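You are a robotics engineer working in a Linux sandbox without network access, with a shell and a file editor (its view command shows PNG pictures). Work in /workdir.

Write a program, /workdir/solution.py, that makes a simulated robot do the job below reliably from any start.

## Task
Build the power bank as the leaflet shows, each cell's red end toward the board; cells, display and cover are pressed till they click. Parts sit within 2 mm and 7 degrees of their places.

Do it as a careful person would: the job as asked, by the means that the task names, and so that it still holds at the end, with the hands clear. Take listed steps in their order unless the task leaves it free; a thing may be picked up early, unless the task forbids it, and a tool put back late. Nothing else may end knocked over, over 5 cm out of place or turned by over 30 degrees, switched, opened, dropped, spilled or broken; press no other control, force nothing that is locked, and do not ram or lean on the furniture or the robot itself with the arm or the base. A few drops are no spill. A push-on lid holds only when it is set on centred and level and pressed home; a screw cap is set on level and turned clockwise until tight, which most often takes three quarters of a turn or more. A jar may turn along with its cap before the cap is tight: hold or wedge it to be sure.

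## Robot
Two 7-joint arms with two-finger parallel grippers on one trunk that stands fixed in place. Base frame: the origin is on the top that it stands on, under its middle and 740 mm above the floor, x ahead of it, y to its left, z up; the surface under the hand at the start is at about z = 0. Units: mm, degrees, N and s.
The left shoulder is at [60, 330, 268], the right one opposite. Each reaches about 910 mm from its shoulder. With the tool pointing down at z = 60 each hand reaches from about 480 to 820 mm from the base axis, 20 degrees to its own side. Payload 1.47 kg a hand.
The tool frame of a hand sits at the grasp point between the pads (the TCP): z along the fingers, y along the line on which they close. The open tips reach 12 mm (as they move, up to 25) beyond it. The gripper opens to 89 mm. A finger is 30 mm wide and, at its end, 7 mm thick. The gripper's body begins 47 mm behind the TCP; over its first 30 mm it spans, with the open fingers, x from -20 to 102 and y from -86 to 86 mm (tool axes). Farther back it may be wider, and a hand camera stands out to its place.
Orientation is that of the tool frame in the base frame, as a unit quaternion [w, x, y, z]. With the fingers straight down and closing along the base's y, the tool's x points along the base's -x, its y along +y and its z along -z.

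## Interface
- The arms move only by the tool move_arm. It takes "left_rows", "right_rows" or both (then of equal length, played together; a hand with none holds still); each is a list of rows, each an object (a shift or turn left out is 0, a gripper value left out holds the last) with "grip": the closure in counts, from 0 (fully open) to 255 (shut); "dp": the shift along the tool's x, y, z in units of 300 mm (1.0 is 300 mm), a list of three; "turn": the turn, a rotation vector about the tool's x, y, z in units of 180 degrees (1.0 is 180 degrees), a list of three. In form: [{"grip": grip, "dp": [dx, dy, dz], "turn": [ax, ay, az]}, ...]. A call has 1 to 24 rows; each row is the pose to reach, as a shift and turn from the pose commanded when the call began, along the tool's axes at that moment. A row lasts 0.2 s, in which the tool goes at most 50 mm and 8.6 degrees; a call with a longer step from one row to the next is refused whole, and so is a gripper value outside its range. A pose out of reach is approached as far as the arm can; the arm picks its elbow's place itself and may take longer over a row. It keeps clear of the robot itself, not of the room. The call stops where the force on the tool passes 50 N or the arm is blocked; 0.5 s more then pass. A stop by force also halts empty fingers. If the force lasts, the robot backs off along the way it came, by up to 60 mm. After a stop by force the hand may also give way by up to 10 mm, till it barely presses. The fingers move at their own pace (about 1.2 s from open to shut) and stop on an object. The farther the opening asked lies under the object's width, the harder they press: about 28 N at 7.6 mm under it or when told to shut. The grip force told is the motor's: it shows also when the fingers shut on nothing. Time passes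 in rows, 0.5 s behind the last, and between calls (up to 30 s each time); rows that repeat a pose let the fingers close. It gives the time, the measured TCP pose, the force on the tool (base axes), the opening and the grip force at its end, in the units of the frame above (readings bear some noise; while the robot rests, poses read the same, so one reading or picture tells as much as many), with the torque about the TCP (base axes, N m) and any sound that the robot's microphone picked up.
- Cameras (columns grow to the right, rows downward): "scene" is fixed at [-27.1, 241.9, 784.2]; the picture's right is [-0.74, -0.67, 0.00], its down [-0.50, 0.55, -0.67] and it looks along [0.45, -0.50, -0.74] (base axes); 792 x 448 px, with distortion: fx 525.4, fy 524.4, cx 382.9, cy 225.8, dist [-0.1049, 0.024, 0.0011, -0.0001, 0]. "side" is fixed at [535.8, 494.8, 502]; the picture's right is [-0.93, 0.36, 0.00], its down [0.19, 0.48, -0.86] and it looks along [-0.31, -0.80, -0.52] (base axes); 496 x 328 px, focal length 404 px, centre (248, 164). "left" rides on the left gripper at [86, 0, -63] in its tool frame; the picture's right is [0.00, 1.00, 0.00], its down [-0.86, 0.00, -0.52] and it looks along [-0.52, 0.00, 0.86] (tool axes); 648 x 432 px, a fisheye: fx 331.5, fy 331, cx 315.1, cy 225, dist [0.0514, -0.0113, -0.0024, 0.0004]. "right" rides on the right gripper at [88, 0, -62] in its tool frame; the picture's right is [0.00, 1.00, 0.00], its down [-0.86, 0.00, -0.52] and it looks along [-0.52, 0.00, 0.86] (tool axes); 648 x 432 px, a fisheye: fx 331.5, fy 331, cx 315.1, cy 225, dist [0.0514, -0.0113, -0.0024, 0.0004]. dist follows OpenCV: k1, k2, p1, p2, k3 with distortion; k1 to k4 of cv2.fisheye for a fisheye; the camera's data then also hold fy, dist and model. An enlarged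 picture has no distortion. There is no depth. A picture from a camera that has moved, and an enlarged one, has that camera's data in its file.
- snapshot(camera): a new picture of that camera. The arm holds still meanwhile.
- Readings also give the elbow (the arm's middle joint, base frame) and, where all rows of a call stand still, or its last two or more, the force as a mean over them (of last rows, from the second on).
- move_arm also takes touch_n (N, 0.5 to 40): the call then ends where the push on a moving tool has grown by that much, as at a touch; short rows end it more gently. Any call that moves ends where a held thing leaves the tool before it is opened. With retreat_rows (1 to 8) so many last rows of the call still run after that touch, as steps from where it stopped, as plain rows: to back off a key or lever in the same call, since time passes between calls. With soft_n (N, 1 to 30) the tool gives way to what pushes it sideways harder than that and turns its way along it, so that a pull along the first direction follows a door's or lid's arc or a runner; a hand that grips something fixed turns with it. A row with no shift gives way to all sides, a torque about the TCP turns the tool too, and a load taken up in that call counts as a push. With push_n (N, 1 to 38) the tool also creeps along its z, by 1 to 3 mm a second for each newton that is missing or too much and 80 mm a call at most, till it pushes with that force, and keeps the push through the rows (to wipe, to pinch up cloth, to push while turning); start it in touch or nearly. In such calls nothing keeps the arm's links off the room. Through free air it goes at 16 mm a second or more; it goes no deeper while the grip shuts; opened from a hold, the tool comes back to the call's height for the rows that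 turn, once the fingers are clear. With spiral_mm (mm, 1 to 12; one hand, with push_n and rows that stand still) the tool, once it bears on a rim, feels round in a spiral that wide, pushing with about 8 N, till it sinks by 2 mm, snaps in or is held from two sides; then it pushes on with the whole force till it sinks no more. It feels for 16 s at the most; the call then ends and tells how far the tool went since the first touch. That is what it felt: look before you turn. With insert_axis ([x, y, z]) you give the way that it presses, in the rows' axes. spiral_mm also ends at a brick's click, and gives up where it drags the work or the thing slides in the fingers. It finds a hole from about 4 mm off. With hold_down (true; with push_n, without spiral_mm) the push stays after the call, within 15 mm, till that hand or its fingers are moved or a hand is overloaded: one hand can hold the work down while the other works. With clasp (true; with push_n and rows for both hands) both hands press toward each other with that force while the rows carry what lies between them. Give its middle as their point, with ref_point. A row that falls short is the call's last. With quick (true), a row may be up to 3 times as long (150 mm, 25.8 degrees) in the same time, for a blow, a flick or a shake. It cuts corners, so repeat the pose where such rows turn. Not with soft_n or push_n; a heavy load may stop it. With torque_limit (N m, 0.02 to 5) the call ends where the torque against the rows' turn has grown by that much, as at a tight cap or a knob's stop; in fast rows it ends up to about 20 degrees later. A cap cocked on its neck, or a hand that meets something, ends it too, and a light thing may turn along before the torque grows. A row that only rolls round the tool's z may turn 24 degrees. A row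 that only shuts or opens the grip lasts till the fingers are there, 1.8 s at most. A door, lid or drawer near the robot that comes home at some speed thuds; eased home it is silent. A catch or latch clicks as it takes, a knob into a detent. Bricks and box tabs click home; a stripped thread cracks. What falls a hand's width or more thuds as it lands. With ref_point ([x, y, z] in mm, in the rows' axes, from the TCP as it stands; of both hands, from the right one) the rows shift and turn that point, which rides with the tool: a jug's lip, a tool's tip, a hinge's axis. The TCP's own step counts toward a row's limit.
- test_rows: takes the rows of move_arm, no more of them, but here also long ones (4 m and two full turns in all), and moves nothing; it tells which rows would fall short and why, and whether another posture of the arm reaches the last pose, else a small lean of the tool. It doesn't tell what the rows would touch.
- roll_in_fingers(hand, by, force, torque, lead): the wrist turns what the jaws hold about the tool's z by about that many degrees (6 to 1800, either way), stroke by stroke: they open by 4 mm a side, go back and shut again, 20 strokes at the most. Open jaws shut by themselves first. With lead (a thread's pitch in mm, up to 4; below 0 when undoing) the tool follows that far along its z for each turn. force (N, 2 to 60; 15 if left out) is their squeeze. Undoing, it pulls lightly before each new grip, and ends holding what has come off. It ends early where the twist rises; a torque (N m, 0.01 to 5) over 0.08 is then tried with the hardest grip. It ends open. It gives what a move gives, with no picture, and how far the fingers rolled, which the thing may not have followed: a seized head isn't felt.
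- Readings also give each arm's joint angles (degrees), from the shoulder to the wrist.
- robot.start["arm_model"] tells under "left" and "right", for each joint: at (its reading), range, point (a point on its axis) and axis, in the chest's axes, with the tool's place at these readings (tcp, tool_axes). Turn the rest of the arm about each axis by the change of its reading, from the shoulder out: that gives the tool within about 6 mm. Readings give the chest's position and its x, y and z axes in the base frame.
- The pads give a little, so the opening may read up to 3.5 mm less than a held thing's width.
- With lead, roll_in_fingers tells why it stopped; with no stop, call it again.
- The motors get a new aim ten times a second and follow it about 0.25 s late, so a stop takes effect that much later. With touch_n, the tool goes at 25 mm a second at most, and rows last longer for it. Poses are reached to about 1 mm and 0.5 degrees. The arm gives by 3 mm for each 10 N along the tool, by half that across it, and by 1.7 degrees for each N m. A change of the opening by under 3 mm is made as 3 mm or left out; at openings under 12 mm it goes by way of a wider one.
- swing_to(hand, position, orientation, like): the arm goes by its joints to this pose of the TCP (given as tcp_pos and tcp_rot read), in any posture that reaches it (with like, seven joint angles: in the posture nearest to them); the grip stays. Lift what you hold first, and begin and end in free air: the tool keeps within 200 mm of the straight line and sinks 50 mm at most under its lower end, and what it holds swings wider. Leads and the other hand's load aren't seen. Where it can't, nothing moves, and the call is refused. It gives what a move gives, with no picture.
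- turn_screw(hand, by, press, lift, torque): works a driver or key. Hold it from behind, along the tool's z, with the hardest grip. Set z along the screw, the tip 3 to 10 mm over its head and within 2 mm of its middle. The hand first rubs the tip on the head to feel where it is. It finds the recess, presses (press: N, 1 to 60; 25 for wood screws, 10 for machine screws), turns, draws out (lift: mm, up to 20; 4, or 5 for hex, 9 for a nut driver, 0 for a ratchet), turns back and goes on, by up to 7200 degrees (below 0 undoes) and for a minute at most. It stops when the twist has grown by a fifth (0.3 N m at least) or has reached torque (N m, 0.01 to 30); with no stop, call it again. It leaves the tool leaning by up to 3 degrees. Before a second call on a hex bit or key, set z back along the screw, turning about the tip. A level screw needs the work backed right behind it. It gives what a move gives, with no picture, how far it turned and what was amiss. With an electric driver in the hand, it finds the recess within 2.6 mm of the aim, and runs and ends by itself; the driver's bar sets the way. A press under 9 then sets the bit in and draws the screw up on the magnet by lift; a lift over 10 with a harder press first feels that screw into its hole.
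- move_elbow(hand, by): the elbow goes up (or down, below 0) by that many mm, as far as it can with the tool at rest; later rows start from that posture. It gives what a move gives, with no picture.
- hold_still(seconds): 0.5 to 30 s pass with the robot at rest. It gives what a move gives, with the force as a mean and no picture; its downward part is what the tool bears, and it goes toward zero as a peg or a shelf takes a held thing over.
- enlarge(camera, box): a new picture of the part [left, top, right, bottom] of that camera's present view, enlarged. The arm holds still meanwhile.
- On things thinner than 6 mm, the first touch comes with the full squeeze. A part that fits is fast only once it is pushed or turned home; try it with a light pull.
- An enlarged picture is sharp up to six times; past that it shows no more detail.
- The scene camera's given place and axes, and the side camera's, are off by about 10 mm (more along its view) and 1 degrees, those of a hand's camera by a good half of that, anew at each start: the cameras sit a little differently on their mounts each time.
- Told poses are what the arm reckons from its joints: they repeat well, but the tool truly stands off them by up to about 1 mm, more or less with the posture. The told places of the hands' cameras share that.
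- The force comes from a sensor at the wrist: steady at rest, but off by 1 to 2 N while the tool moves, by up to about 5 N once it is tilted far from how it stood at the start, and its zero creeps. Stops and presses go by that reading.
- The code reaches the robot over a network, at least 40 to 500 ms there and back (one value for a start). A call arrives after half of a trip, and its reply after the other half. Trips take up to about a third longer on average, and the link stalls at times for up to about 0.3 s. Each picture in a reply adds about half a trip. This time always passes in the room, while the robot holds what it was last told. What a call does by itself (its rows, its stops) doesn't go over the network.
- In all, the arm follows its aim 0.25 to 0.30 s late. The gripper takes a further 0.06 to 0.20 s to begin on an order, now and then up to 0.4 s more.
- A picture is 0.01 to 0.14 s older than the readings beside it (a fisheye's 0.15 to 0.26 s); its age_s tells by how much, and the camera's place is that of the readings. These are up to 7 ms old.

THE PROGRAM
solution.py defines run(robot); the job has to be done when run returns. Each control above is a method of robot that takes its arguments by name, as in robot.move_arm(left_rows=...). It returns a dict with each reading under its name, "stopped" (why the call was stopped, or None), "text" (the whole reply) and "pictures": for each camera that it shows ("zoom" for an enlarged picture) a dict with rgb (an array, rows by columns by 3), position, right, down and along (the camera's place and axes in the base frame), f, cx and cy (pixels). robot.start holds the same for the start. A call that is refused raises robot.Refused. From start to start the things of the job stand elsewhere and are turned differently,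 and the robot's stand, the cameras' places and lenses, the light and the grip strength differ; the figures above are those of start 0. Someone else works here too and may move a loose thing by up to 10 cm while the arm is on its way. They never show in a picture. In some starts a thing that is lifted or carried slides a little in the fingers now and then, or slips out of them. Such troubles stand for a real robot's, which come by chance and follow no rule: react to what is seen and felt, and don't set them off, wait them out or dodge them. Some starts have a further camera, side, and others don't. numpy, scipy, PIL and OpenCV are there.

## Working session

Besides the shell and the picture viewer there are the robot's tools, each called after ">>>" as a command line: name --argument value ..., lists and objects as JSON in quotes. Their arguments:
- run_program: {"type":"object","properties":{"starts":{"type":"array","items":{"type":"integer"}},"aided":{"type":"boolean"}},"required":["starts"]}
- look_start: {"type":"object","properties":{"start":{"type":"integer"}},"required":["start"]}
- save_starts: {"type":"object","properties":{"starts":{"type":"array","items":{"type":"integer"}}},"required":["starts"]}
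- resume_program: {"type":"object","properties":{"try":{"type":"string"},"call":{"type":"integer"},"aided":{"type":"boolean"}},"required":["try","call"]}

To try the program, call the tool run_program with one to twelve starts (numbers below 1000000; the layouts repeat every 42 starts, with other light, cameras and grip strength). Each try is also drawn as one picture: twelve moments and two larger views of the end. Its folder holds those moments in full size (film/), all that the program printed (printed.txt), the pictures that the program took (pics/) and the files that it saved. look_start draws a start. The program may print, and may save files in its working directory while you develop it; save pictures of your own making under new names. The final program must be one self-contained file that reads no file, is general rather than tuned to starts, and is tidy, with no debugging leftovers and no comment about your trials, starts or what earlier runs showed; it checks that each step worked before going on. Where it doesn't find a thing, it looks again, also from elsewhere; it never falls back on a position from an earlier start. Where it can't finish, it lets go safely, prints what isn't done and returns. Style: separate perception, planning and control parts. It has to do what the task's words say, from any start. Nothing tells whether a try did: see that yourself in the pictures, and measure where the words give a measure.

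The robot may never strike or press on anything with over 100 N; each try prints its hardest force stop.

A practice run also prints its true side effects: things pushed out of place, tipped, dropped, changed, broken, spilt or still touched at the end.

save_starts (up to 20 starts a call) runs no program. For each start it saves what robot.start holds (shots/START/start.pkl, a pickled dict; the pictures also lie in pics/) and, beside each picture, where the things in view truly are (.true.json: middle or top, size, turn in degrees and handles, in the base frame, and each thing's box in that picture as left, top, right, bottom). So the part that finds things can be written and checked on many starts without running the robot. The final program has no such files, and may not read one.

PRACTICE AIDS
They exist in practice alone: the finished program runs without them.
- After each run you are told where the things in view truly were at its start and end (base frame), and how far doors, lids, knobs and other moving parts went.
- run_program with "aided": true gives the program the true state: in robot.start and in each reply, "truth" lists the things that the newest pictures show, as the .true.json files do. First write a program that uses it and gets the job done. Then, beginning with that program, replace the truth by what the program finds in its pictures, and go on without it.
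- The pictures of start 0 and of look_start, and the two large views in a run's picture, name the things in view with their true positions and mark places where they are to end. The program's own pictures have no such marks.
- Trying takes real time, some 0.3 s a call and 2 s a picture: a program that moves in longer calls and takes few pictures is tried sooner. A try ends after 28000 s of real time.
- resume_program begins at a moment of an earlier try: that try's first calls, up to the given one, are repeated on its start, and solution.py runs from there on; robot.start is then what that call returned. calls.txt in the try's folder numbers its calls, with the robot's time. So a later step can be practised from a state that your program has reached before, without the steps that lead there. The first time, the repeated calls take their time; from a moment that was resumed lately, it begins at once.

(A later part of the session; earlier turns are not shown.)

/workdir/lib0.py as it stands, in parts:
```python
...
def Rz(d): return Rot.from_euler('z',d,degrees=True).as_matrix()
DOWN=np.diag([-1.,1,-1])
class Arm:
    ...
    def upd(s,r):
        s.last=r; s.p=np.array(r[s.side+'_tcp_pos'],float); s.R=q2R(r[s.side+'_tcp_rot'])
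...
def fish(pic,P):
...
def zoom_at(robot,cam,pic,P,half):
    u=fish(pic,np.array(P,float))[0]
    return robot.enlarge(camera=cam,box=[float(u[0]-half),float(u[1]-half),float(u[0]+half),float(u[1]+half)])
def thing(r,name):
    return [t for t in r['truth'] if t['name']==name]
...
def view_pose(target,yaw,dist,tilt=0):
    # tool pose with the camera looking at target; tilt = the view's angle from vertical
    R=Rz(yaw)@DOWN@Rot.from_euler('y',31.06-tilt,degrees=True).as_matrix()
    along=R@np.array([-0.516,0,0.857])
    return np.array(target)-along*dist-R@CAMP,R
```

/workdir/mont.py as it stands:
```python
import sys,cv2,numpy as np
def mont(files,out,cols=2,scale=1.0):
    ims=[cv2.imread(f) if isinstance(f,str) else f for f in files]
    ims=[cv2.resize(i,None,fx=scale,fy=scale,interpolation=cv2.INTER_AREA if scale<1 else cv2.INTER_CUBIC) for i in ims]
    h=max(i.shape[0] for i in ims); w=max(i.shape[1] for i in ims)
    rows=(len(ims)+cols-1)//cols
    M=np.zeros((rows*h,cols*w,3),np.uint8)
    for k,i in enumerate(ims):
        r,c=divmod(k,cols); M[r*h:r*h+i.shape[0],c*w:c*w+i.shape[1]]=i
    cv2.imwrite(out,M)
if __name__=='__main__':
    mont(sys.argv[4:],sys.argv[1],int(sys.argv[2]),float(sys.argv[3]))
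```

View /workdir/tmp/a.png

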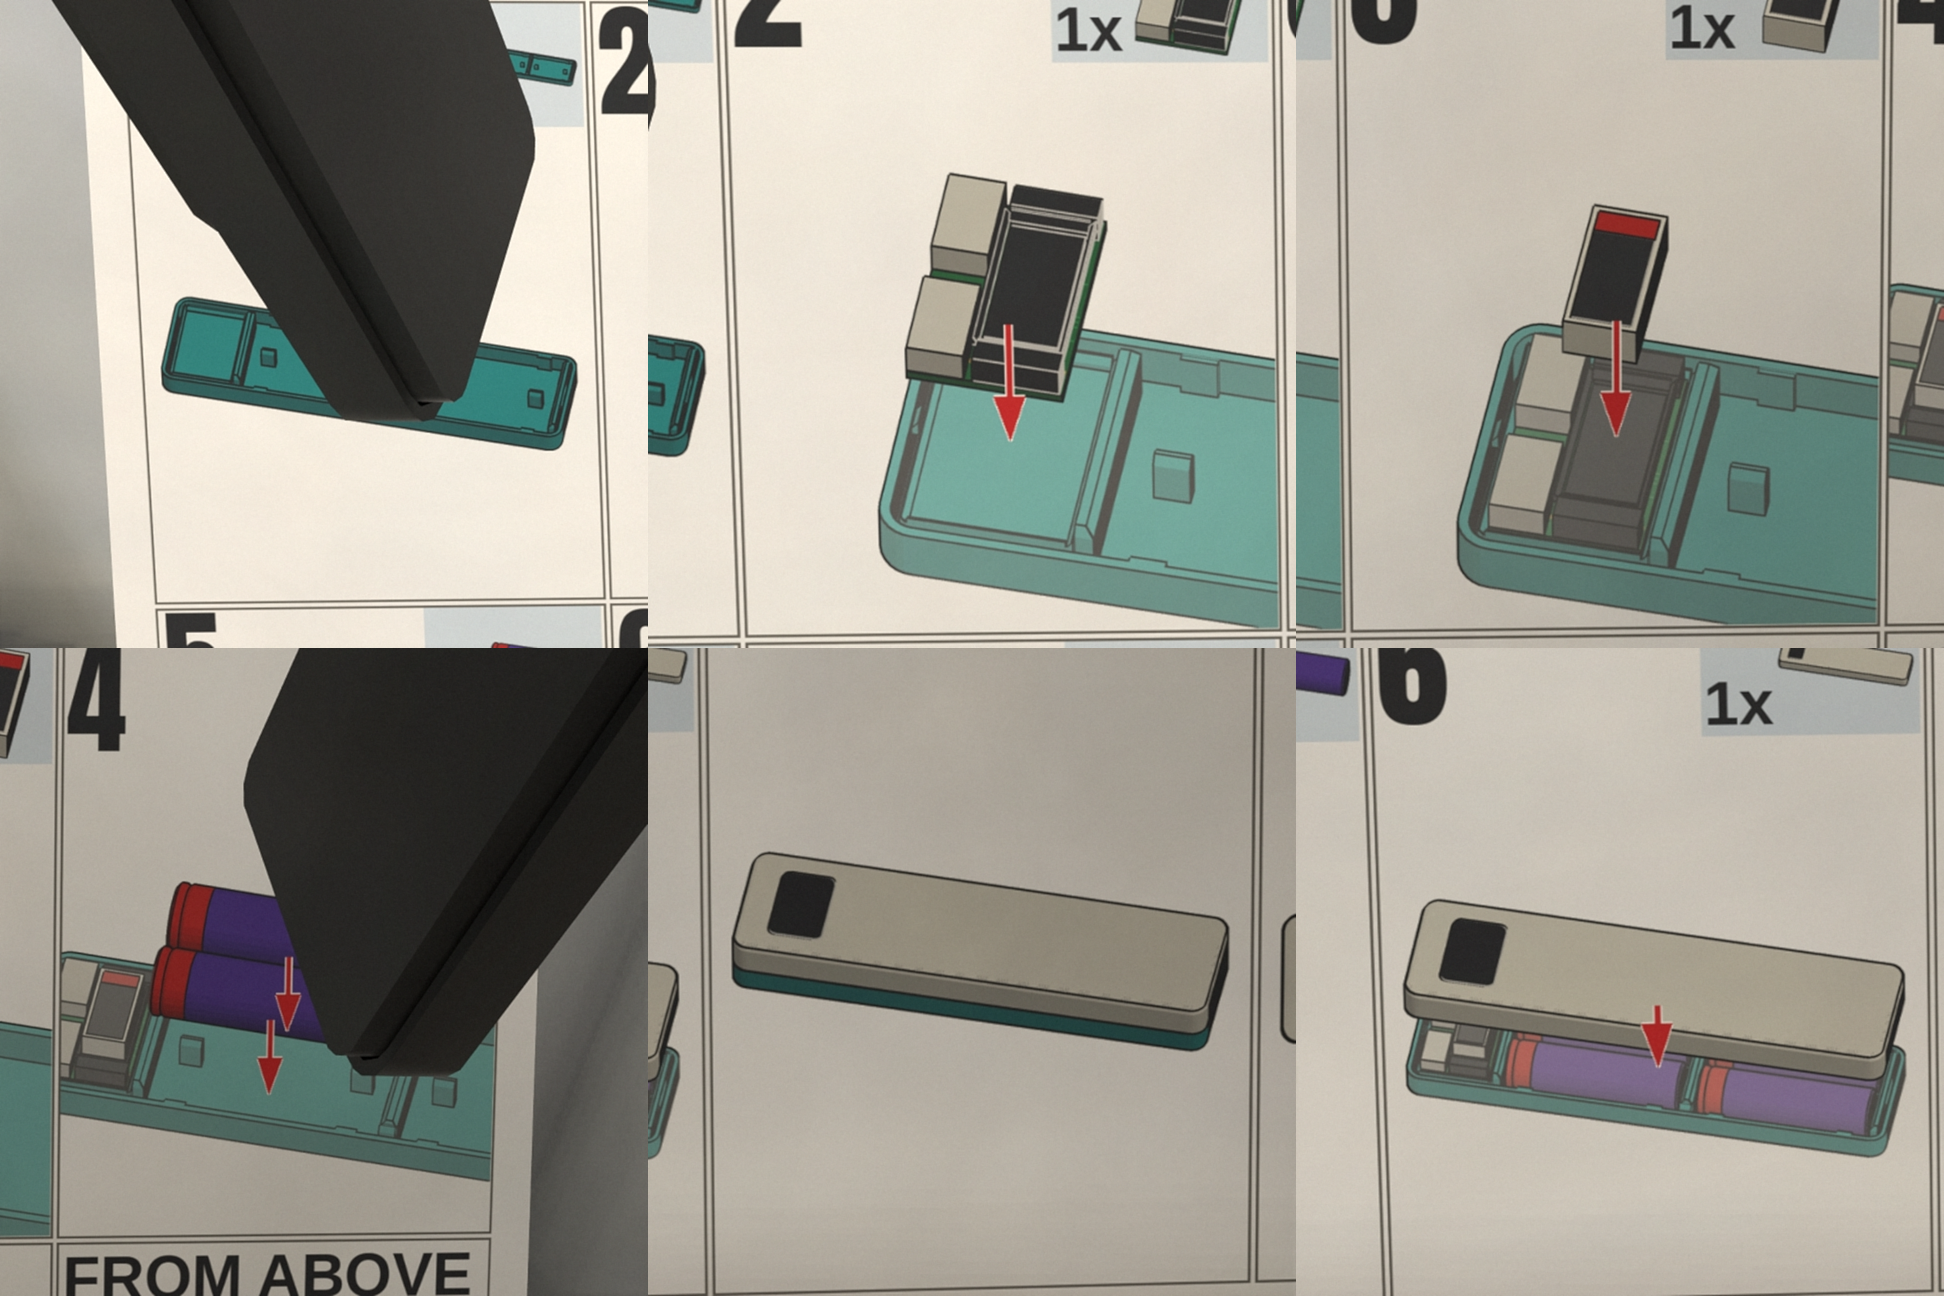

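View /workdir/tmp/b.png

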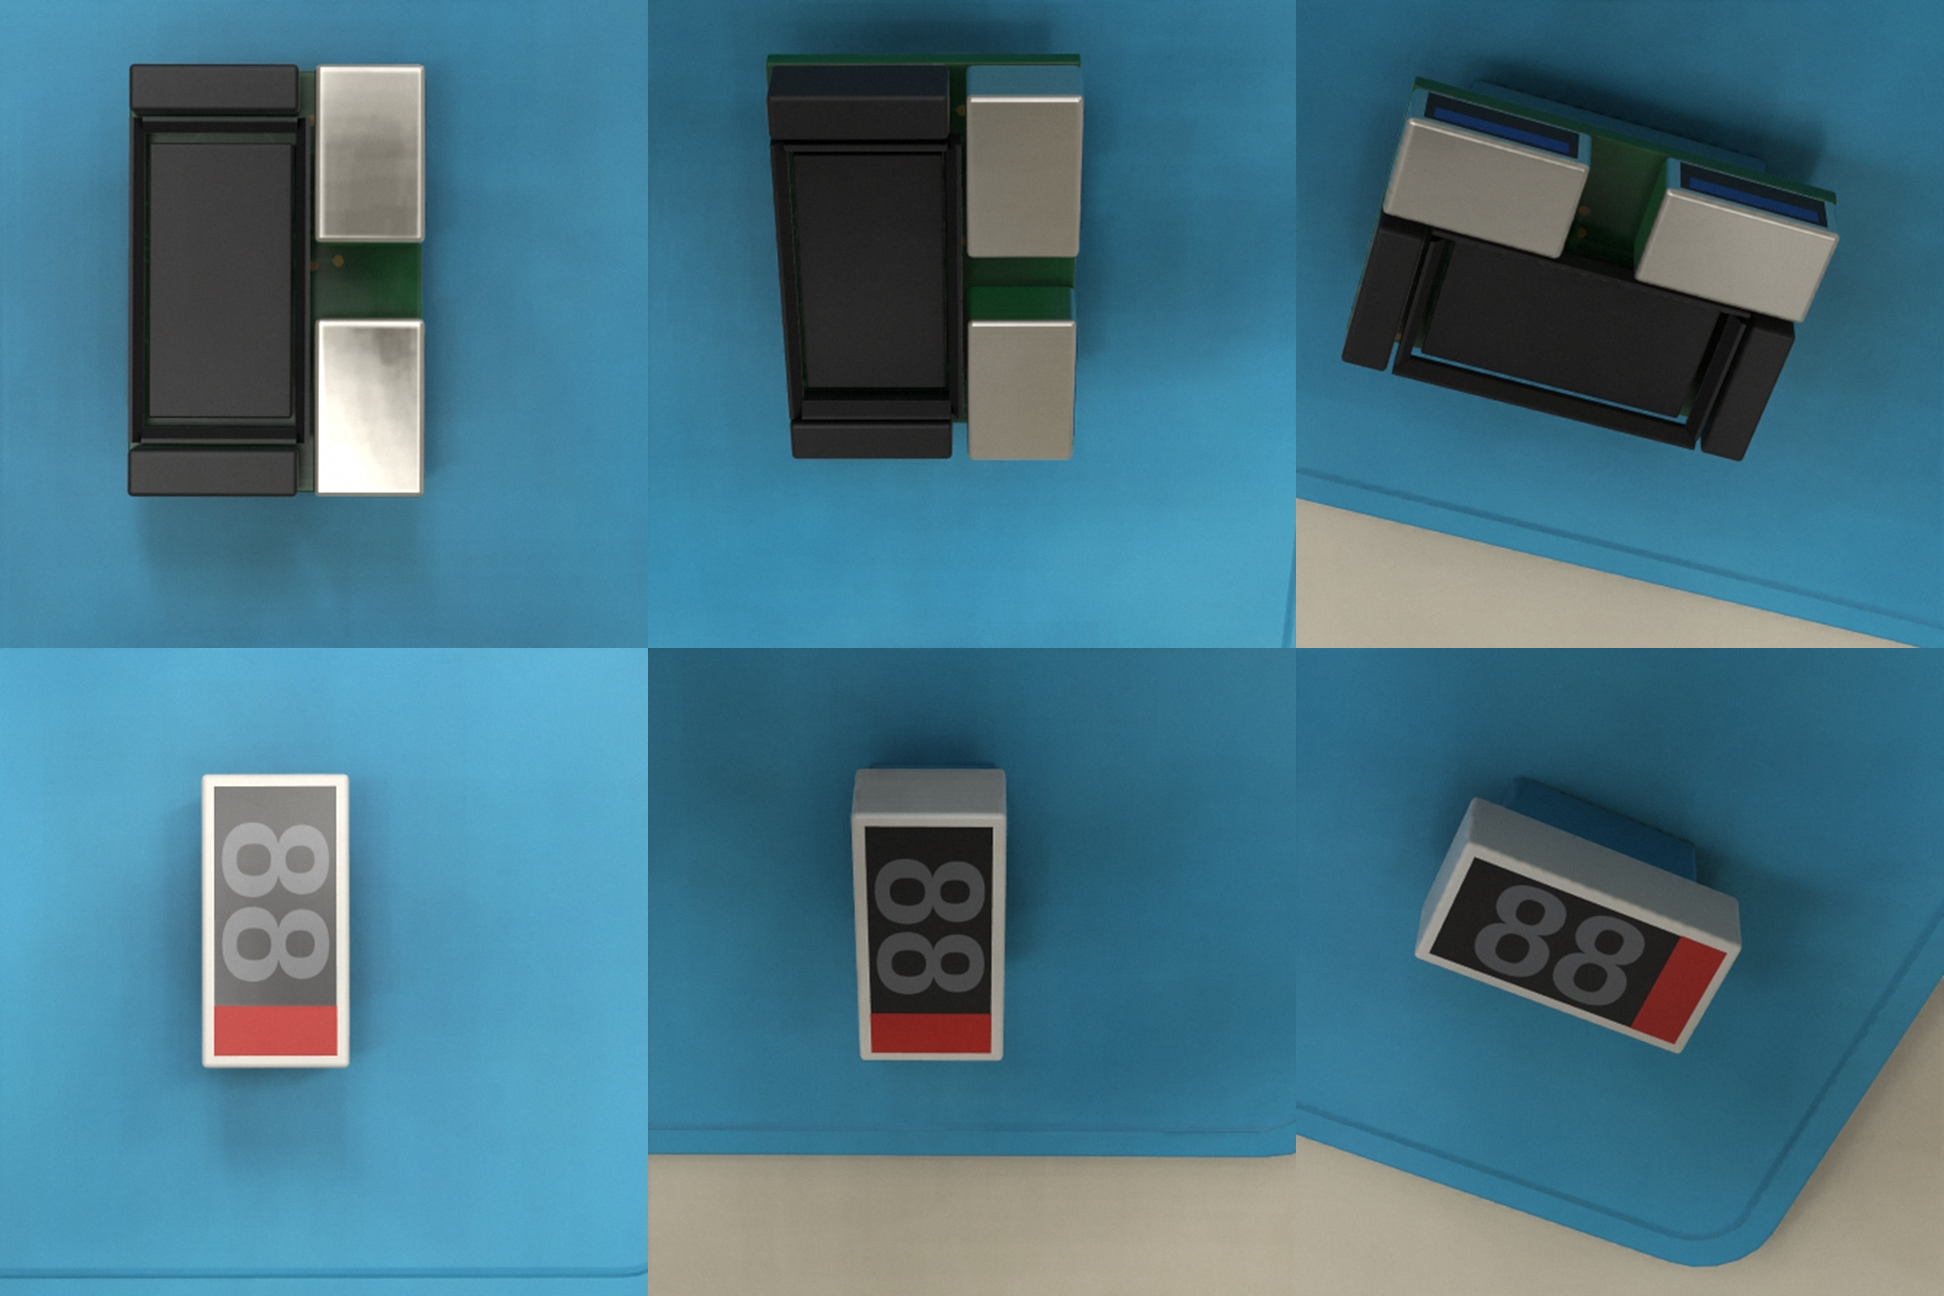

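View /workdir/tmp/c.png

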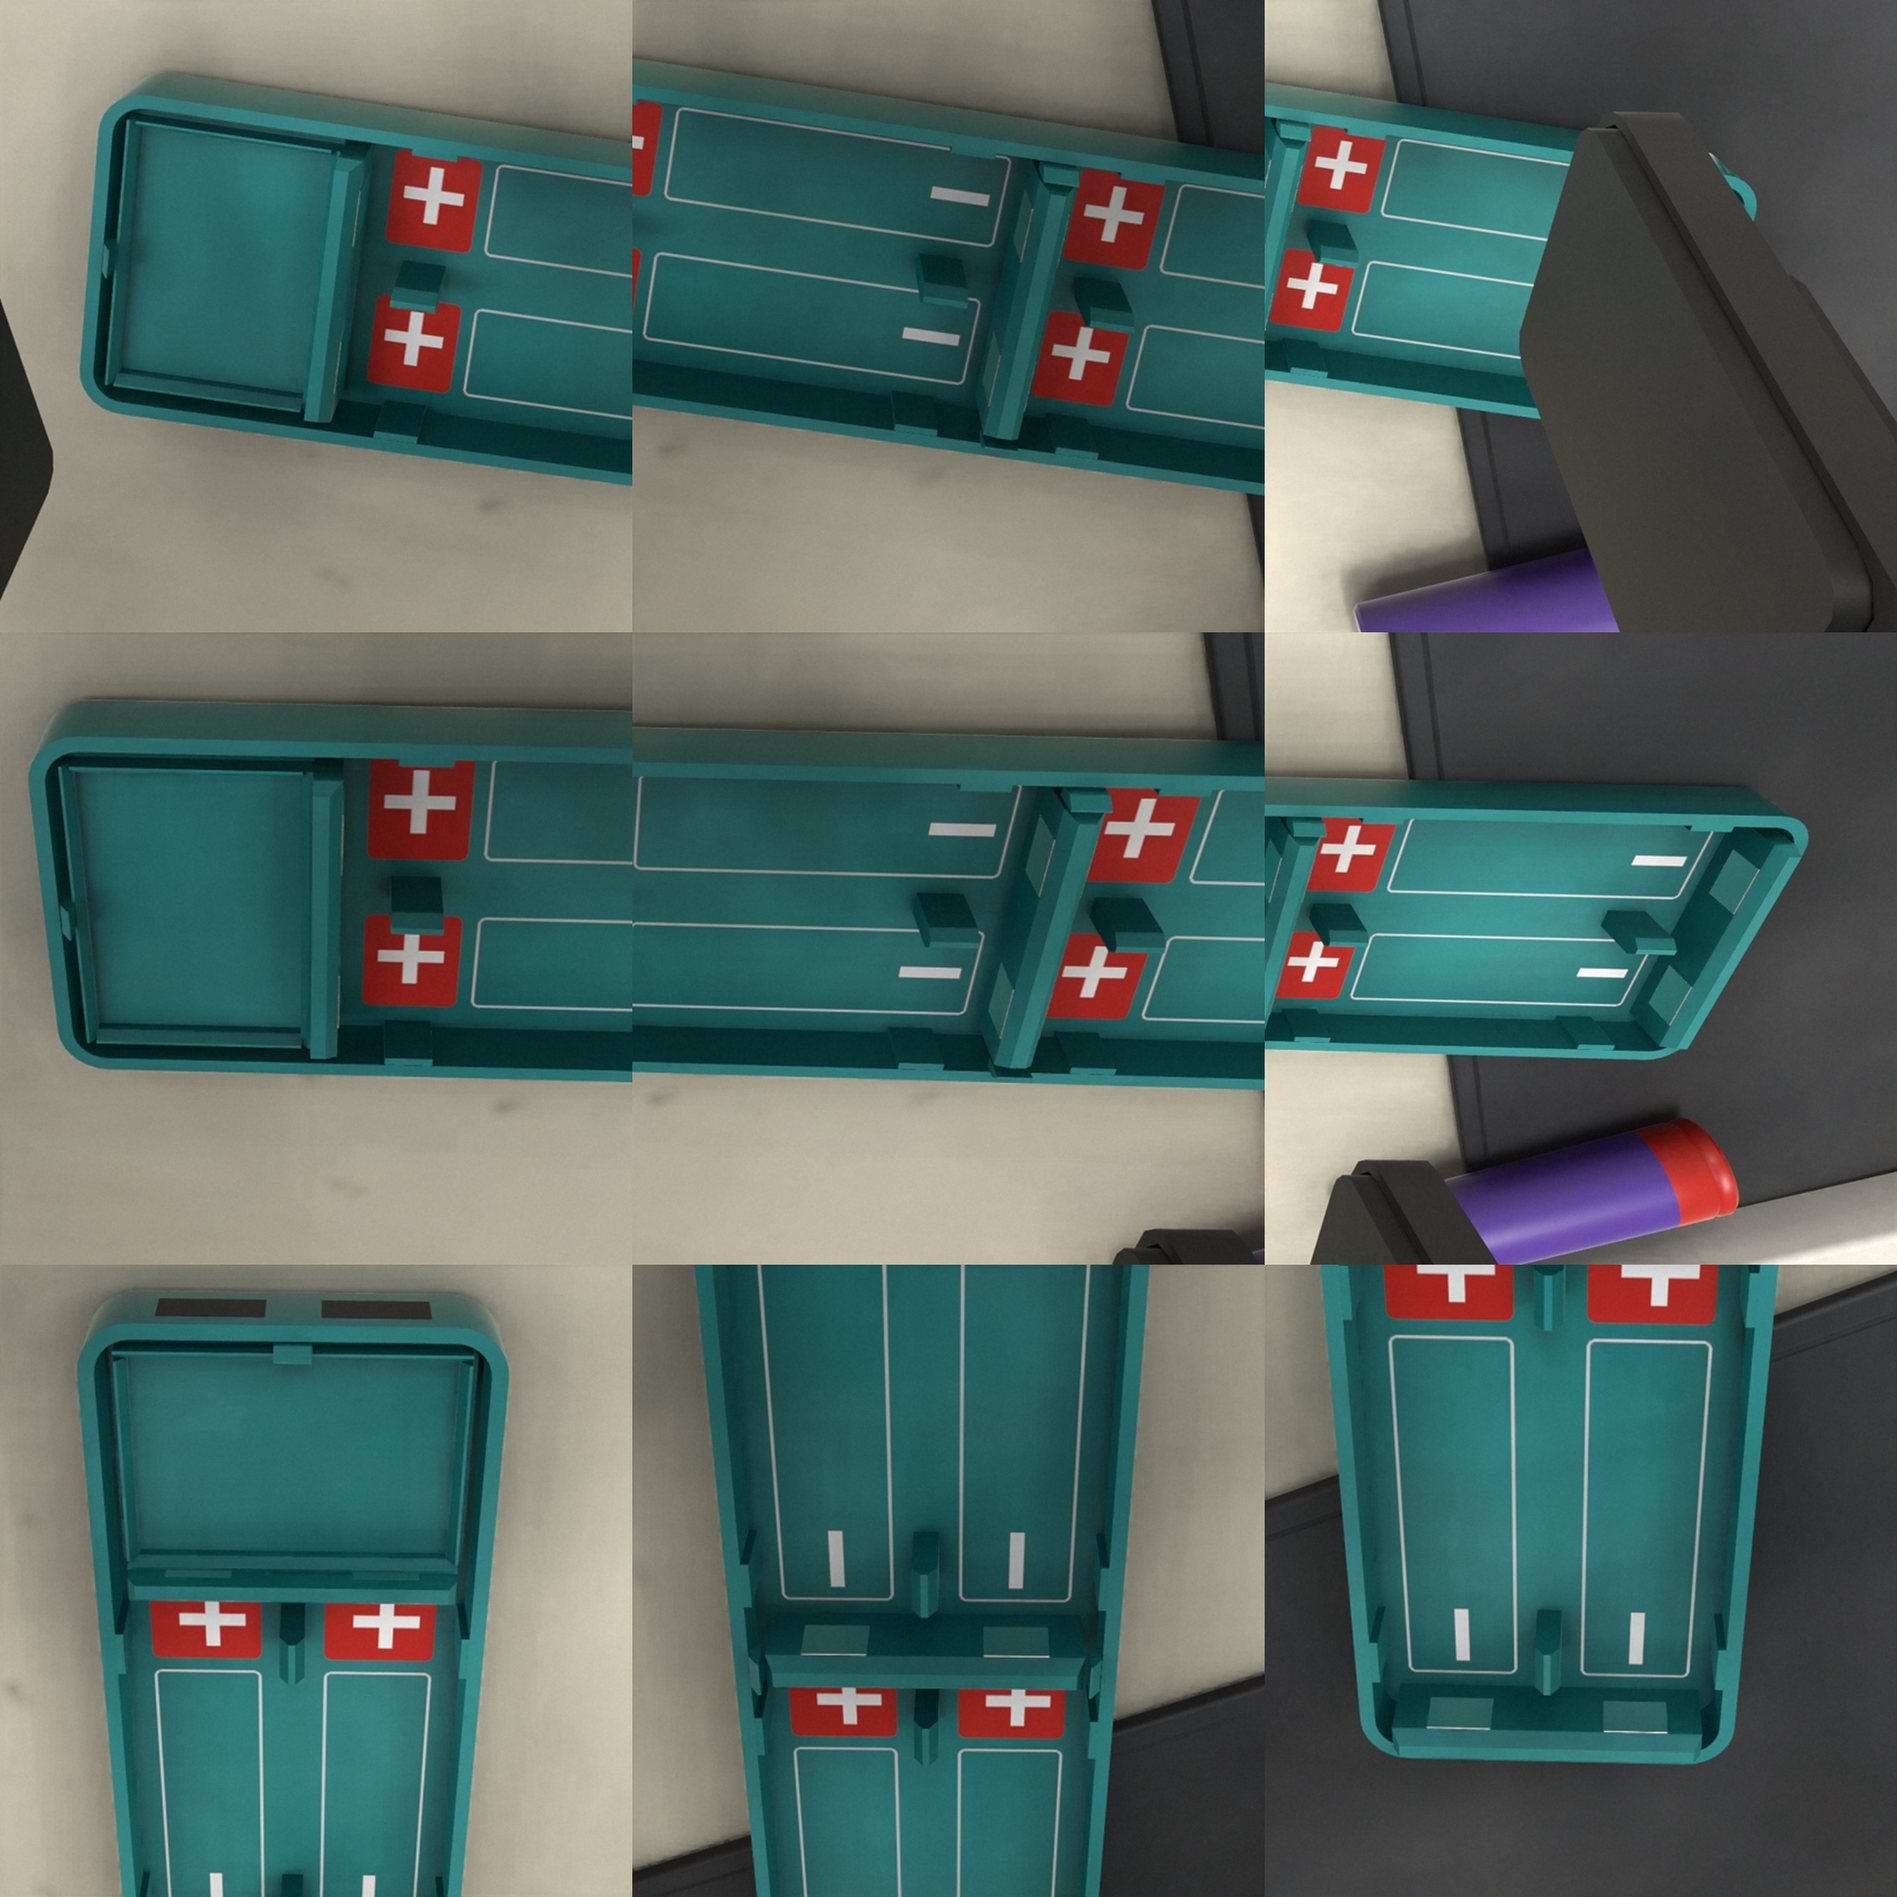

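```bash
cd /workdir; cat > truth.py <<'E'
import json,glob,pickle
def things(s):
    th={}
    for f in glob.glob(f'shots/{s}/pics/*.true.json'):
        for t in json.load(open(f))['things']:
            th[(t['name'],tuple(t['centre']))]=t
    return list(th.values())
def start(s): return pickle.load(open(f'shots/{s}/start.pkl','rb'))
E
python3 - <<'E'
from truth import *
import numpy as np
names=set()
for s in range(32):
    T=things(s); d=start(s)
    for t in T: names.add((t['name'],tuple(t['size'])))
    if s>=20:
        print(s,'; '.join(f"{t['name'].split()[-1]} {[int(x) for x in t['centre']]} {t['yaw']:.0f}" + (f" T{t['tilt']}" if t['tilt'] else '') for t in sorted(T,key=lambda t:t['name']) if t['name'].split()[-1] in('case','cover','cell','leaflet','board') and t['centre'][1]<300))
for s in range(0,32,3):
    d=start(s); print(s,d['left_tcp_pos'],d['left_joint angles'],d['right_tcp_pos'],d['right_joint angles'],d['pictures']['scene']['position'],d['arm_model']['left']['point'][0],d['arm_model']['right']['point'][0],'side' in d['pictures'], d['pictures']['left']['f'],d['pictures']['left']['rgb'].shape)
print(names)
E
```

```text
20 board [274, 34, 14] -85; case [297, -104, 9] 176 T2; cover [448, -142, 10] -95; leaflet [638, -121, 133] -89; cell [286, -339, 11] 29 T4; cell [210, -275, 9] 157; cell [318, -200, 12] -73; cell [501, -204, 9] 91
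21 board [348, 39, 14] -98; case [262, -209, 8] 173 T1; cover [474, -141, 10] -86; leaflet [629, -176, 133] -89; cell [324, -435, 9] 9; cell [477, -440, 9] -120; cell [242, -111, 9] -174; cell [243, -290, 9] 170
22 board [347, 36, 14] -92; case [268, -67, 8] 171 T1; cover [430, -217, 10] -96; leaflet [652, -119, 133] -89; cell [500, -390, 9] -97; cell [209, -361, 9] -89; cell [252, -222, 9] -87; cell [396, -440, 9] -87
23 board [288, 98, 14] -106; case [362, -138, 10] -90; cover [454, -138, 10] -90; leaflet [631, -91, 133] -93; cell [182, -104, 9] -38; cell [255, -258, 9] 15 T162; cell [264, -171, 9] -94; cell [436, -391, 11] -151 T7
24 board [250, 62, 14] -85; case [314, -132, 10] -87; cover [408, -107, 10] -87; leaflet [599, -150, 133] -92; cell [189, -62, 9] 129; cell [186, -306, 9] 41; cell [395, -412, 9] -92; cell [277, -280, 12] 174
25 board [383, 77, 14] -82; case [277, -71, 9] 156 T1; cover [473, -112, 10] -73; leaflet [643, -128, 133] -91; cell [443, -436, 9] 15; cell [255, -421, 9] -107; cell [221, -184, 9] 74; cell [149, -179, 9] 93
26 board [346, 60, 14] -108; case [362, -138, 10] -90; cover [435, -119, 10] 93; leaflet [647, -118, 133] -90; cell [251, -174, 9] 122; cell [371, -484, 9] 13 T135; cell [117, -165, 9] -3; cell [300, -256, 11] 59 T4
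27 board [314, 51, 14] -66; case [346, -135, 10] -92; cover [438, -139, 10] -92; leaflet [645, -81, 133] -92; cell [412, -367, 12] 91; cell [240, -275, 9] -90; cell [245, -84, 9] 56; cell [460, -396, 11] 77 T4
28 board [339, 86, 14] -115; case [336, -114, 10] -99; cover [461, -121, 10] -69; leaflet [636, -118, 133] -88; cell [460, -443, 9] 162; cell [258, -101, 9] -96; cell [330, -428, 9] -43; cell [193, -190, 9] -81
29 board [302, 72, 14] -109; case [203, -129, 7] -45; cover [454, -138, 10] -90; leaflet [641, -107, 133] -87; cell [458, -266, 9] 174 T15; cell [260, -319, 9] -18; cell [346, -428, 9] -46; cell [541, -401, 9] -134
30 board [302, 82, 14] -84; case [294, -51, 9] -10 T2; cover [454, -138, 10] -90; leaflet [644, -115, 133] -92; cell [514, -303, 9] 92; cell [335, -139, 12] -34; cell [214, -153, 9] 160; cell [162, -300, 9] -169
31 board [375, 69, 14] -95; case [254, -119, 10] 149; cover [364, -437, 7] 170; leaflet [656, -109, 133] -90; cell [433, -259, 9] 166 T133; cell [175, -293, 9] 8; cell [582, -370, 9] 173; cell [260, -236, 11] 148 T5
0 [388.5, -42.8, 291.2] [43.9, 3.6, 4.9, 102.3, -0.3, 74.2, -131.1] [298.7, -353.5, 244.9] [-59.0, -64.6, 36.4, 150.6, 32.4, 89.0, 137.9] [-27.1 241.9 784.2] [60.0, 330.0, 0.0] [60.0, -330.0, 0.0] True 331.5 (432, 648, 3)
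3 [388.9, -46.8, 283.7] [44.2, 4.2, 4.8, 102.8, -0.4, 73.0, -130.8] [405.2, -360.9, 294.9] [-54.9, -35.0, 38.5, 129.7, 21.2, 79.8, 154.3] [-115.2  230.6  742.7] [60.0, 330.0, 0.0] [60.0, -330.0, 0.0] True 331.5 (432, 648, 3)
6 [551.8, -15.2, 242.7] [19.6, 27.0, 20.6, 80.2, -9.6, 74.6, -139.3] [279.4, -369.2, 278.4] [-55.9, -62.9, 27.8, 147.8, 24.6, 91.8, 138.5] [-55.5 152.4 843.3] [60.0, 330.0, 0.0] [60.0, -330.0, 0.0] True 331.5 (432, 648, 3)
9 [521.4, -19.5, 264.1] [20.5, 21.7, 21.0, 84.3, -7.9, 75.5, -138.0] [386.0, -369.1, 290.0] [-55.3, -38.9, 36.7, 133.1, 22.3, 80.5, 151.0] [ -5.4 274.1 851.3] [60.0, 330.0, 0.0] [60.0, -330.0, 0.0] True 331.5 (432, 648, 3)
12 [388.6, -48.6, 313.7] [43.8, 4.3, 5.5, 97.9, -0.4, 77.9, -130.7] [354.9, -374.6, 345.9] [-51.1, -41.5, 28.0, 127.8, 18.0, 90.3, 150.6] [634.5 238.8 767.4] [60.0, 330.0, 0.0] [60.0, -330.0, 0.0] True 331.5 (432, 648, 3)
15 [389.9, 35.3, 279.1] [40.4, -6.8, 1.3, 116.0, 0.2, 70.9, -138.3] [401.8, -318.5, 293.8] [-50.2, -37.3, 39.7, 130.5, 23.1, 80.7, 159.3] [-99.5 212.3 785. ] [60.0, 330.0, 0.0] [60.0, -330.0, 0.0] True 331.5 (432, 648, 3)
18 [388.5, 50.9, 292.8] [32.5, -9.3, 7.3, 116.2, 1.2, 73.1, -140.6] [455.8, -403.9, 325.7] [-60.9, -21.1, 42.0, 115.8, 14.1, 80.5, 156.7] [477.7 418.5 622.2] [60.0, 330.0, 0.0] [60.0, -330.0, 0.0] True 331.5 (432, 648, 3)
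21 [386.1, -64.7, 287.2] [45.5, 6.5, 5.3, 99.4, -0.6, 74.1, -129.2] [295.5, -356.7, 331.0] [-67.1, -63.0, 30.9, 136.1, 28.1, 101.7, 134.4] [-88.3 273.8 715.4] [60.0, 330.0, 0.0] [60.0, -330.0, 0.0] True 331.5 (432, 648, 3)
24 [461.7, -32.9, 266.7] [35.7, 12.7, 7.3, 94.8, -1.7, 72.5, -136.9] [289.5, -360.6, 325.5] [-56.1, -58.7, 26.4, 138.4, 22.6, 97.0, 141.2] [439.6 356.3 733.6] [60.0, 330.0, 0.0] [60.0, -330.0, 0.0] True 331.5 (432, 648, 3)
27 [462.6, -8.6, 317.3] [25.2, 9.7, 16.6, 90.9, -2.8, 79.8, -138.0] [361.8, -371.4, 319.6] [-47.6, -40.5, 28.1, 131.9, 17.7, 85.2, 152.7] [385.4 524.  622. ] [60.0, 330.0, 0.0] [60.0, -330.0, 0.0] True 331.5 (432, 648, 3)
30 [457.3, 71.2, 261.2] [26.4, -0.3, 6.7, 111.8, 0.1, 68.5, -146.9] [426.1, -312.9, 283.4] [-89.5, -67.0, 55.6, 124.1, 51.0, 102.2, 134.8] [ 592.4  839.9 1358. ] [60.0, 330.0, 0.0] [60.0, -330.0, 0.0] True 331.5 (432, 648, 3)
{('scrap tray', (100.0, 130.0, 22.0)), ('small parts mat', (80.0, 150.0, 10.0)), ('power bank case', (178.0, 47.0, 13.0)), ('cell mat', (90.0, 190.0, 8.0)), ('phone cover', (132.0, 58.0, 10.0)), ('purple cell', (65.0, 18.0, 18.0)), ('black work mat', (210.0, 180.0, 3.0)), ('charger board', (25.0, 36.0, 7.0)), ('power bank leaflet', (420.0, 193.0, 265.0)), ('orange phone leaflet', (420.0, 193.0, 265.0)), ('charge display', (12.0, 24.0, 8.0)), ('power bank cover', (178.0, 47.0, 13.0))}
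```

```bash
cd /workdir; cat > tmp/top.py <<'E'
import sys; sys.path.insert(0,'.')
from truth import *
from lib0 import *
from mont import mont
ims=[]
for s,cam in ((5,'scene'),(26,'right'),(30,'scene'),(14,'scene'),(9,'scene'),(31,'right')):
    pic=start(s)['pictures'][cam]
    xs=np.arange(800,-150,-2.); ys=np.arange(500,-800,-2.)
    X,Y=np.meshgrid(xs,ys,indexing='ij')
    P=np.stack([X,Y,0*X],-1).reshape(-1,3)
    u=fish(pic,P).astype(np.float32).reshape(len(xs),len(ys),2)
    im=cv2.remap(pic['rgb'][:,:,::-1].copy(),u[...,0],u[...,1],cv2.INTER_LINEAR)
    for x in range(-100,801,100):
        r=int((800-x)/2); cv2.line(im,(0,r),(12,r),(0,255,255)); cv2.putText(im,str(x),(12,r+4),0,.35,(0,255,255))
        for y in range(-800,501,100): cv2.circle(im,(int((500-y)/2),r),1,(0,255,255),-1)
    for y in range(-800,501,100): cv2.putText(im,str(y),(int((500-y)/2)-12,470),0,.35,(0,255,255))
    ims.append(im)
mont(ims,'tmp/a.png',2,1)
E
python3 tmp/top.py
```

```text
(no output)
```

View /workdir/tmp/a.png

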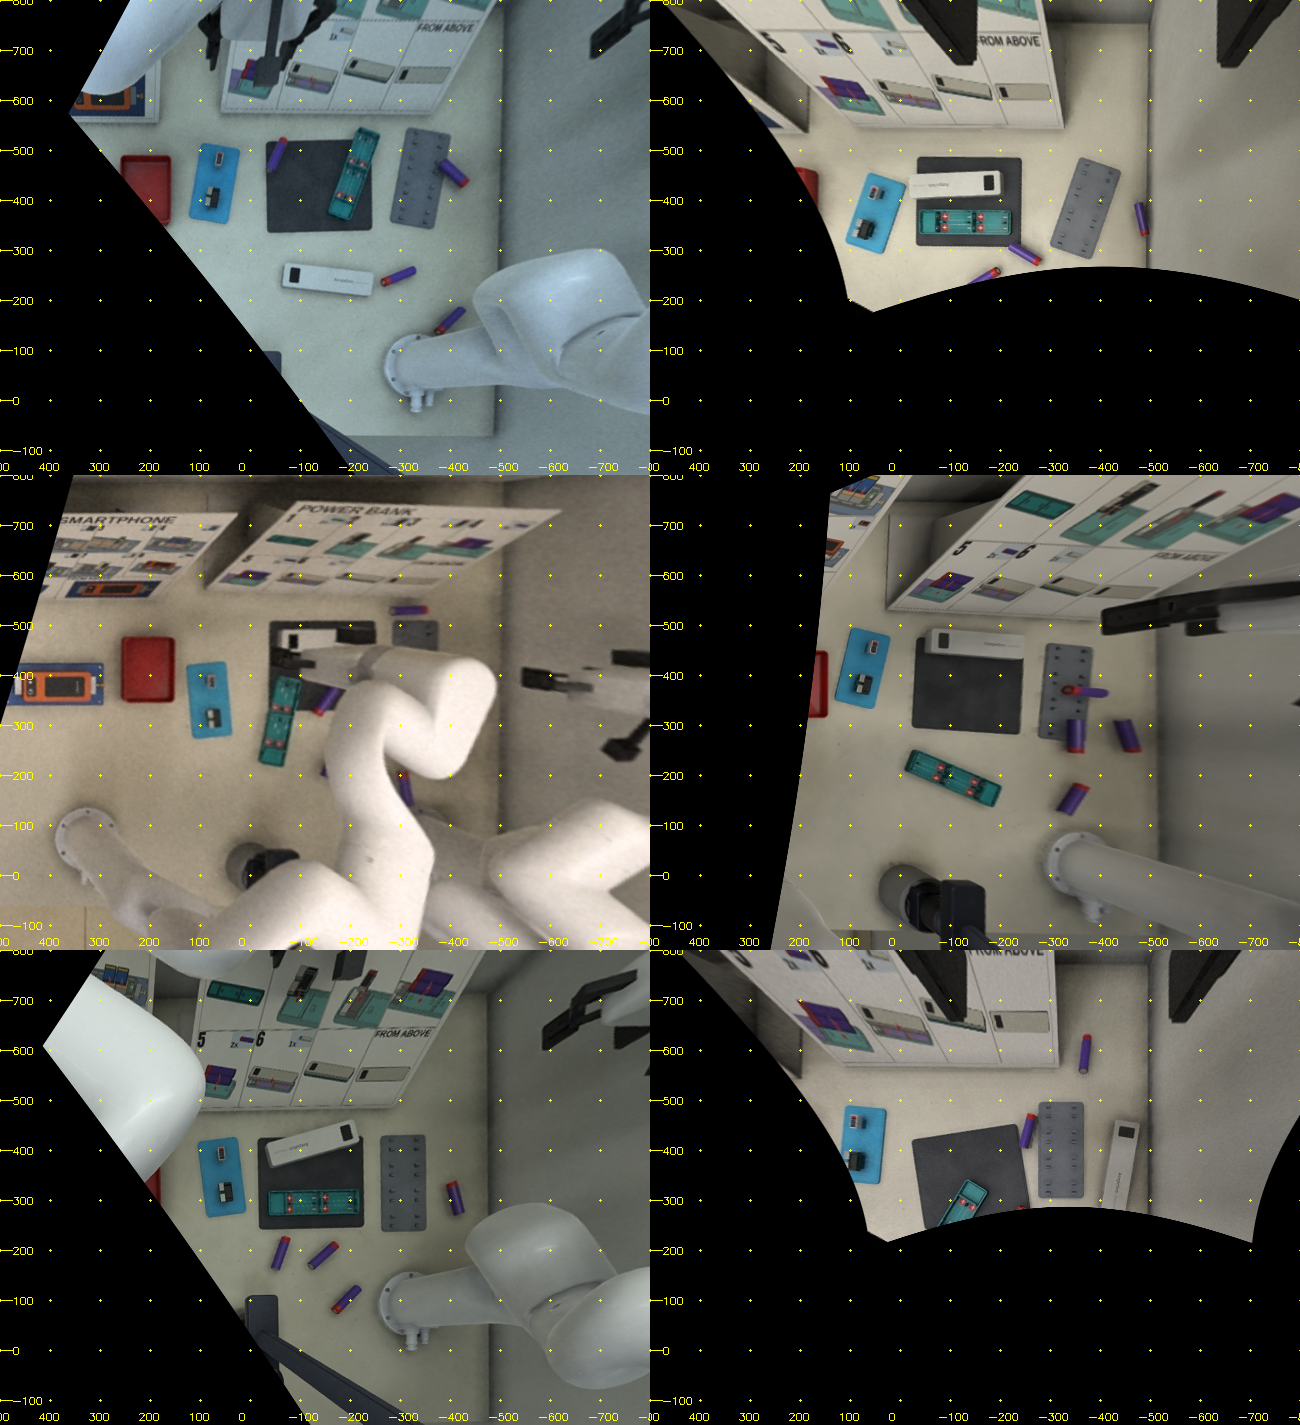

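```bash
cd /workdir; cat > ex.py <<'E'
def run(robot):
    L=Arm(robot,'left'); A=Arm(robot,'right')
    log=[]
    L.go([350,330,300],Rz(-40)@DOWN)
    def go(p,R):
        q0=A.last['right_joint angles']; p0,R0=A.p,A.R
        r=A.go(p,R); log.append((q0,p0,R0,np.array(p),R,r['right_joint angles'],r['right_elbow']))
        print(np.round(p),r['right_tcp_pos'],r['right_joint angles'],r['right_elbow'])
        return r
    r=robot.swing_to(hand='right',position=[380,-250,250],orientation=[0,0,1,0],like=[14,-10,0,120,0,70,166]); print(r['text']); A.upd(r)
    shots=[]
    def shoot(tag,c,half):
        if not shots: shots.append(robot.snapshot(camera='right')['pictures']['right'])
        pic=dict(shots[0]); pic.update(position=A.p+A.R@np.array([88,0,-62.]),right=A.R@[0,1,0],down=A.R@[-0.856,0,-0.517],along=A.R@[-0.517,0,0.856])
        r=zoom_at(robot,'right',pic,c,half)
        shots.append((tag,r['right_tcp_pos'] if 'right_tcp_pos' in r else A.p,A.p,A.R,r['pictures']['zoom']))
    for tag,c,dist,half in (('case',[362,-138,8],230,140),('cover',[454,-138,16],230,140),('board',[288,98,17],160,54),('display',thing(robot.start,'charge display')[0]['centre'],160,54),('cell',[264,-171,9],170,80)):
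        views=((0,31),(0,0),(60,31),(120,31),(150,10)) if tag!='case' else ((0,31),(0,0),(45,31),(90,31),(90,5),(135,31),(170,20))
        for yaw,tilt in views:
            p,R=view_pose(c,yaw,dist,tilt)
            go(p,R); shoot(tag,c,half)
            if tag=='case' and tilt==31:
                shoot(tag,np.array(c)+[0,60,0],60);shoot(tag,np.array(c)+[0,-60,0],60);shoot(tag,np.array(c),60)
        go(A.p+[0,0,30],Rz(80)@DOWN)
    pickle.dump((log,shots),open('data.pkl','wb'))
E
cat lib0.py ex.py > solution.py
```

```text
(no output)
```

>>> run_program --starts '[23]' --aided true

```text
start 23: the program ran to its end; ended at 91 s after 74 calls; force stops 0; side effects: none; picture: runs/006_start23/film.png
truly, at the start (base frame, mm): power bank case middle [362.0, -138.0, 10.0], turned -90.0 degrees; charger board middle [288.0, 98.0, 14.0], turned -106.0 degrees; purple cell middle [182.0, -104.0, 9.0], turned -38.0 degrees; purple cell middle [255.0, -258.0, 9.0], turned 15.0 degrees; purple cell middle [264.0, -171.0, 9.0], turned -94.0 degrees; purple cell middle [436.0, -391.0, 11.0], turned -151.0 degrees; charge display middle [359.0, 78.0, 14.0], turned -106.0 degrees; power bank cover middle [454.0, -138.0, 10.0], turned -90.0 degrees; small parts mat middle [321.0, 88.0, 5.0], turned -106.0 degrees; cell mat middle [384.0, -332.0, 4.0], turned -97.0 degrees; scrap tray middle [399.0, 213.0, 11.0], turned -90.0 degrees; power bank leaflet middle [631.0, -91.0, 133.0], turned -93.0 degrees; black work mat middle [404.0, -138.0, 2.0], turned -90.0 degrees; phone cover middle [369.0, 398.0, 29.0], turned -90.0 degrees
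truly, at the end (base frame, mm): power bank case middle [362.0, -138.0, 10.0], turned -90.0 degrees; charger board middle [288.0, 98.0, 14.0], turned -106.0 degrees; purple cell middle [182.0, -104.0, 9.0], turned -38.0 degrees; purple cell middle [255.0, -258.0, 9.0], turned 15.0 degrees; purple cell middle [264.0, -171.0, 9.0], turned -94.0 degrees; purple cell middle [436.0, -391.0, 11.0], turned -151.0 degrees; charge display middle [359.0, 78.0, 14.0], turned -106.0 degrees; power bank cover middle [454.0, -138.0, 10.0], turned -90.0 degrees; black work mat middle [404.0, -138.0, 2.0], turned -90.0 degrees; cell mat middle [384.0, -332.0, 4.0], turned -97.0 degrees; phone cover middle [369.0, 398.0, 29.0], turned -90.0 degrees; small parts mat middle [321.0, 88.0, 5.0], turned -106.0 degrees; scrap tray middle [399.0, 213.0, 11.0], turned -90.0 degrees; orange phone leaflet middle [633.0, 398.0, 133.0], turned -90.0 degrees; power bank leaflet middle [631.0, -91.0, 133.0], turned -93.0 degrees; blue battery middle [429.0, 590.0, 14.0], turned -90.0 degrees
8.] [495.2, -137.4, 148.1] [-116.2, -50.2, 113.7, 86.3, 42.8, 105.0, 172.2] [208.0, -136.9, 439.0]
[ 438. -166.  150.] [436.9, -166.4, 149.1] [-58.6, -25.7, 78.2, 134.5, 31.2, 55.7, 119.6] [43.1, -203.0, 536.8]
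[ 470. -166.  150.] [471.0, -166.2, 151.5] [-72.4, -6.2, 93.3, 129.9, 7.8, 49.8, 75.7] [99.9, -281.0, 558.9]
[ 439. -129.  153.] [438.8, -128.7, 152.3] [-39.2, -23.6, 73.7, 141.9, 5.9, 36.2, 60.6] [10.9, -225.0, 542.1]
[ 439. -129.  182.] [438.5, -128.8, 182.5] [-53.7, -24.4, 76.1, 129.2, 27.7, 59.7, 106.6] [35.9, -211.2, 539.9]
[292.  98.  91.] [318.6, 54.2, 108.5] [-48.5, -66.1, 87.5, 122.0, 68.1, 79.6, 175.4] [-78.0, -95.1, 388.9]
[329.  98.  79.] [320.0, 57.7, 106.5] [-51.2, -69.3, 86.7, 119.7, 70.4, 85.1, 175.3] [-70.0, -83.9, 374.2]
[290. 101.  91.] [289.0, 100.5, 91.4] [-47.9, -57.8, 96.3, 118.0, 63.1, 70.8, 140.7] [-70.0, -109.1, 419.0]
[286. 101.  91.] [286.5, 101.1, 91.1] [-48.8, -48.8, 101.4, 119.1, 55.7, 63.3, 84.4] [-50.8, -125.0, 453.1]
[262. 113.  85.] [262.4, 113.3, 84.9] [-44.9, -42.1, 112.4, 118.9, 23.2, 50.0, 86.4] [-55.1, -147.0, 471.9]
[262. 113. 115.] [262.1, 112.8, 114.4] [-45.4, -40.4, 102.5, 119.2, 46.4, 60.4, 133.4] [-42.9, -153.2, 484.1]
[363.  78.  88.] [338.5, 86.8, 94.5] [-55.3, -62.2, 94.8, 114.7, 66.2, 74.8, 175.4] [-45.9, -85.0, 401.0]
[400.  78.  76.] [338.5, 86.9, 94.8] [-55.4, -62.1, 94.8, 114.6, 66.0, 74.8, 175.3] [-44.9, -85.0, 401.0]
[361.  81.  88.] [360.9, 82.0, 88.1] [-60.4, -57.4, 99.7, 113.3, 62.4, 69.9, 134.0] [-19.1, -86.0, 418.8]
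[357.  81.  88.] [356.9, 79.8, 88.1] [-61.4, -49.1, 104.8, 114.9, 54.7, 63.2, 78.1] [-6.0, -103.9, 450.0]
[333.  93.  82.] [333.6, 93.3, 81.3] [-50.5, -51.6, 107.6, 117.4, 36.4, 50.6, 69.8] [-54.0, -113.1, 438.1]
[334.  93. 111.] [334.0, 93.4, 111.6] [-55.8, -50.4, 99.7, 114.3, 55.4, 67.7, 120.8] [-26.9, -110.1, 447.9]
[ 262. -171.   92.] [262.6, -171.3, 92.4] [-23.5, -65.6, 67.6, 164.0, 62.3, 72.2, 171.5] [-158.1, -181.8, 407.0]
[ 305. -171.   81.] [305.7, -170.6, 81.1] [-74.4, -41.4, 93.9, 135.4, 44.7, 86.0, 166.9] [57.9, -127.1, 485.8]
[ 263. -172.   92.] [262.8, -173.3, 90.7] [-16.1, -52.4, 61.6, 165.4, 53.1, 60.2, 118.8] [-135.9, -225.0, 467.0]
[ 265. -172.   92.] [264.6, -172.4, 91.5] [-7.9, -42.6, 52.7, 166.2, 43.1, 52.0, 65.7] [-107.0, -265.0, 504.9]
[ 240. -157.   87.] [240.3, -156.8, 86.8] [22.9, -39.5, 45.9, 173.2, 9.7, 37.8, 83.9] [-100.1, -356.9, 517.0]
[ 240. -157.  117.] [240.1, -156.1, 117.2] [11.0, -43.5, 36.9, 167.0, 30.9, 54.3, 120.3] [-113.9, -332.0, 510.1]
```

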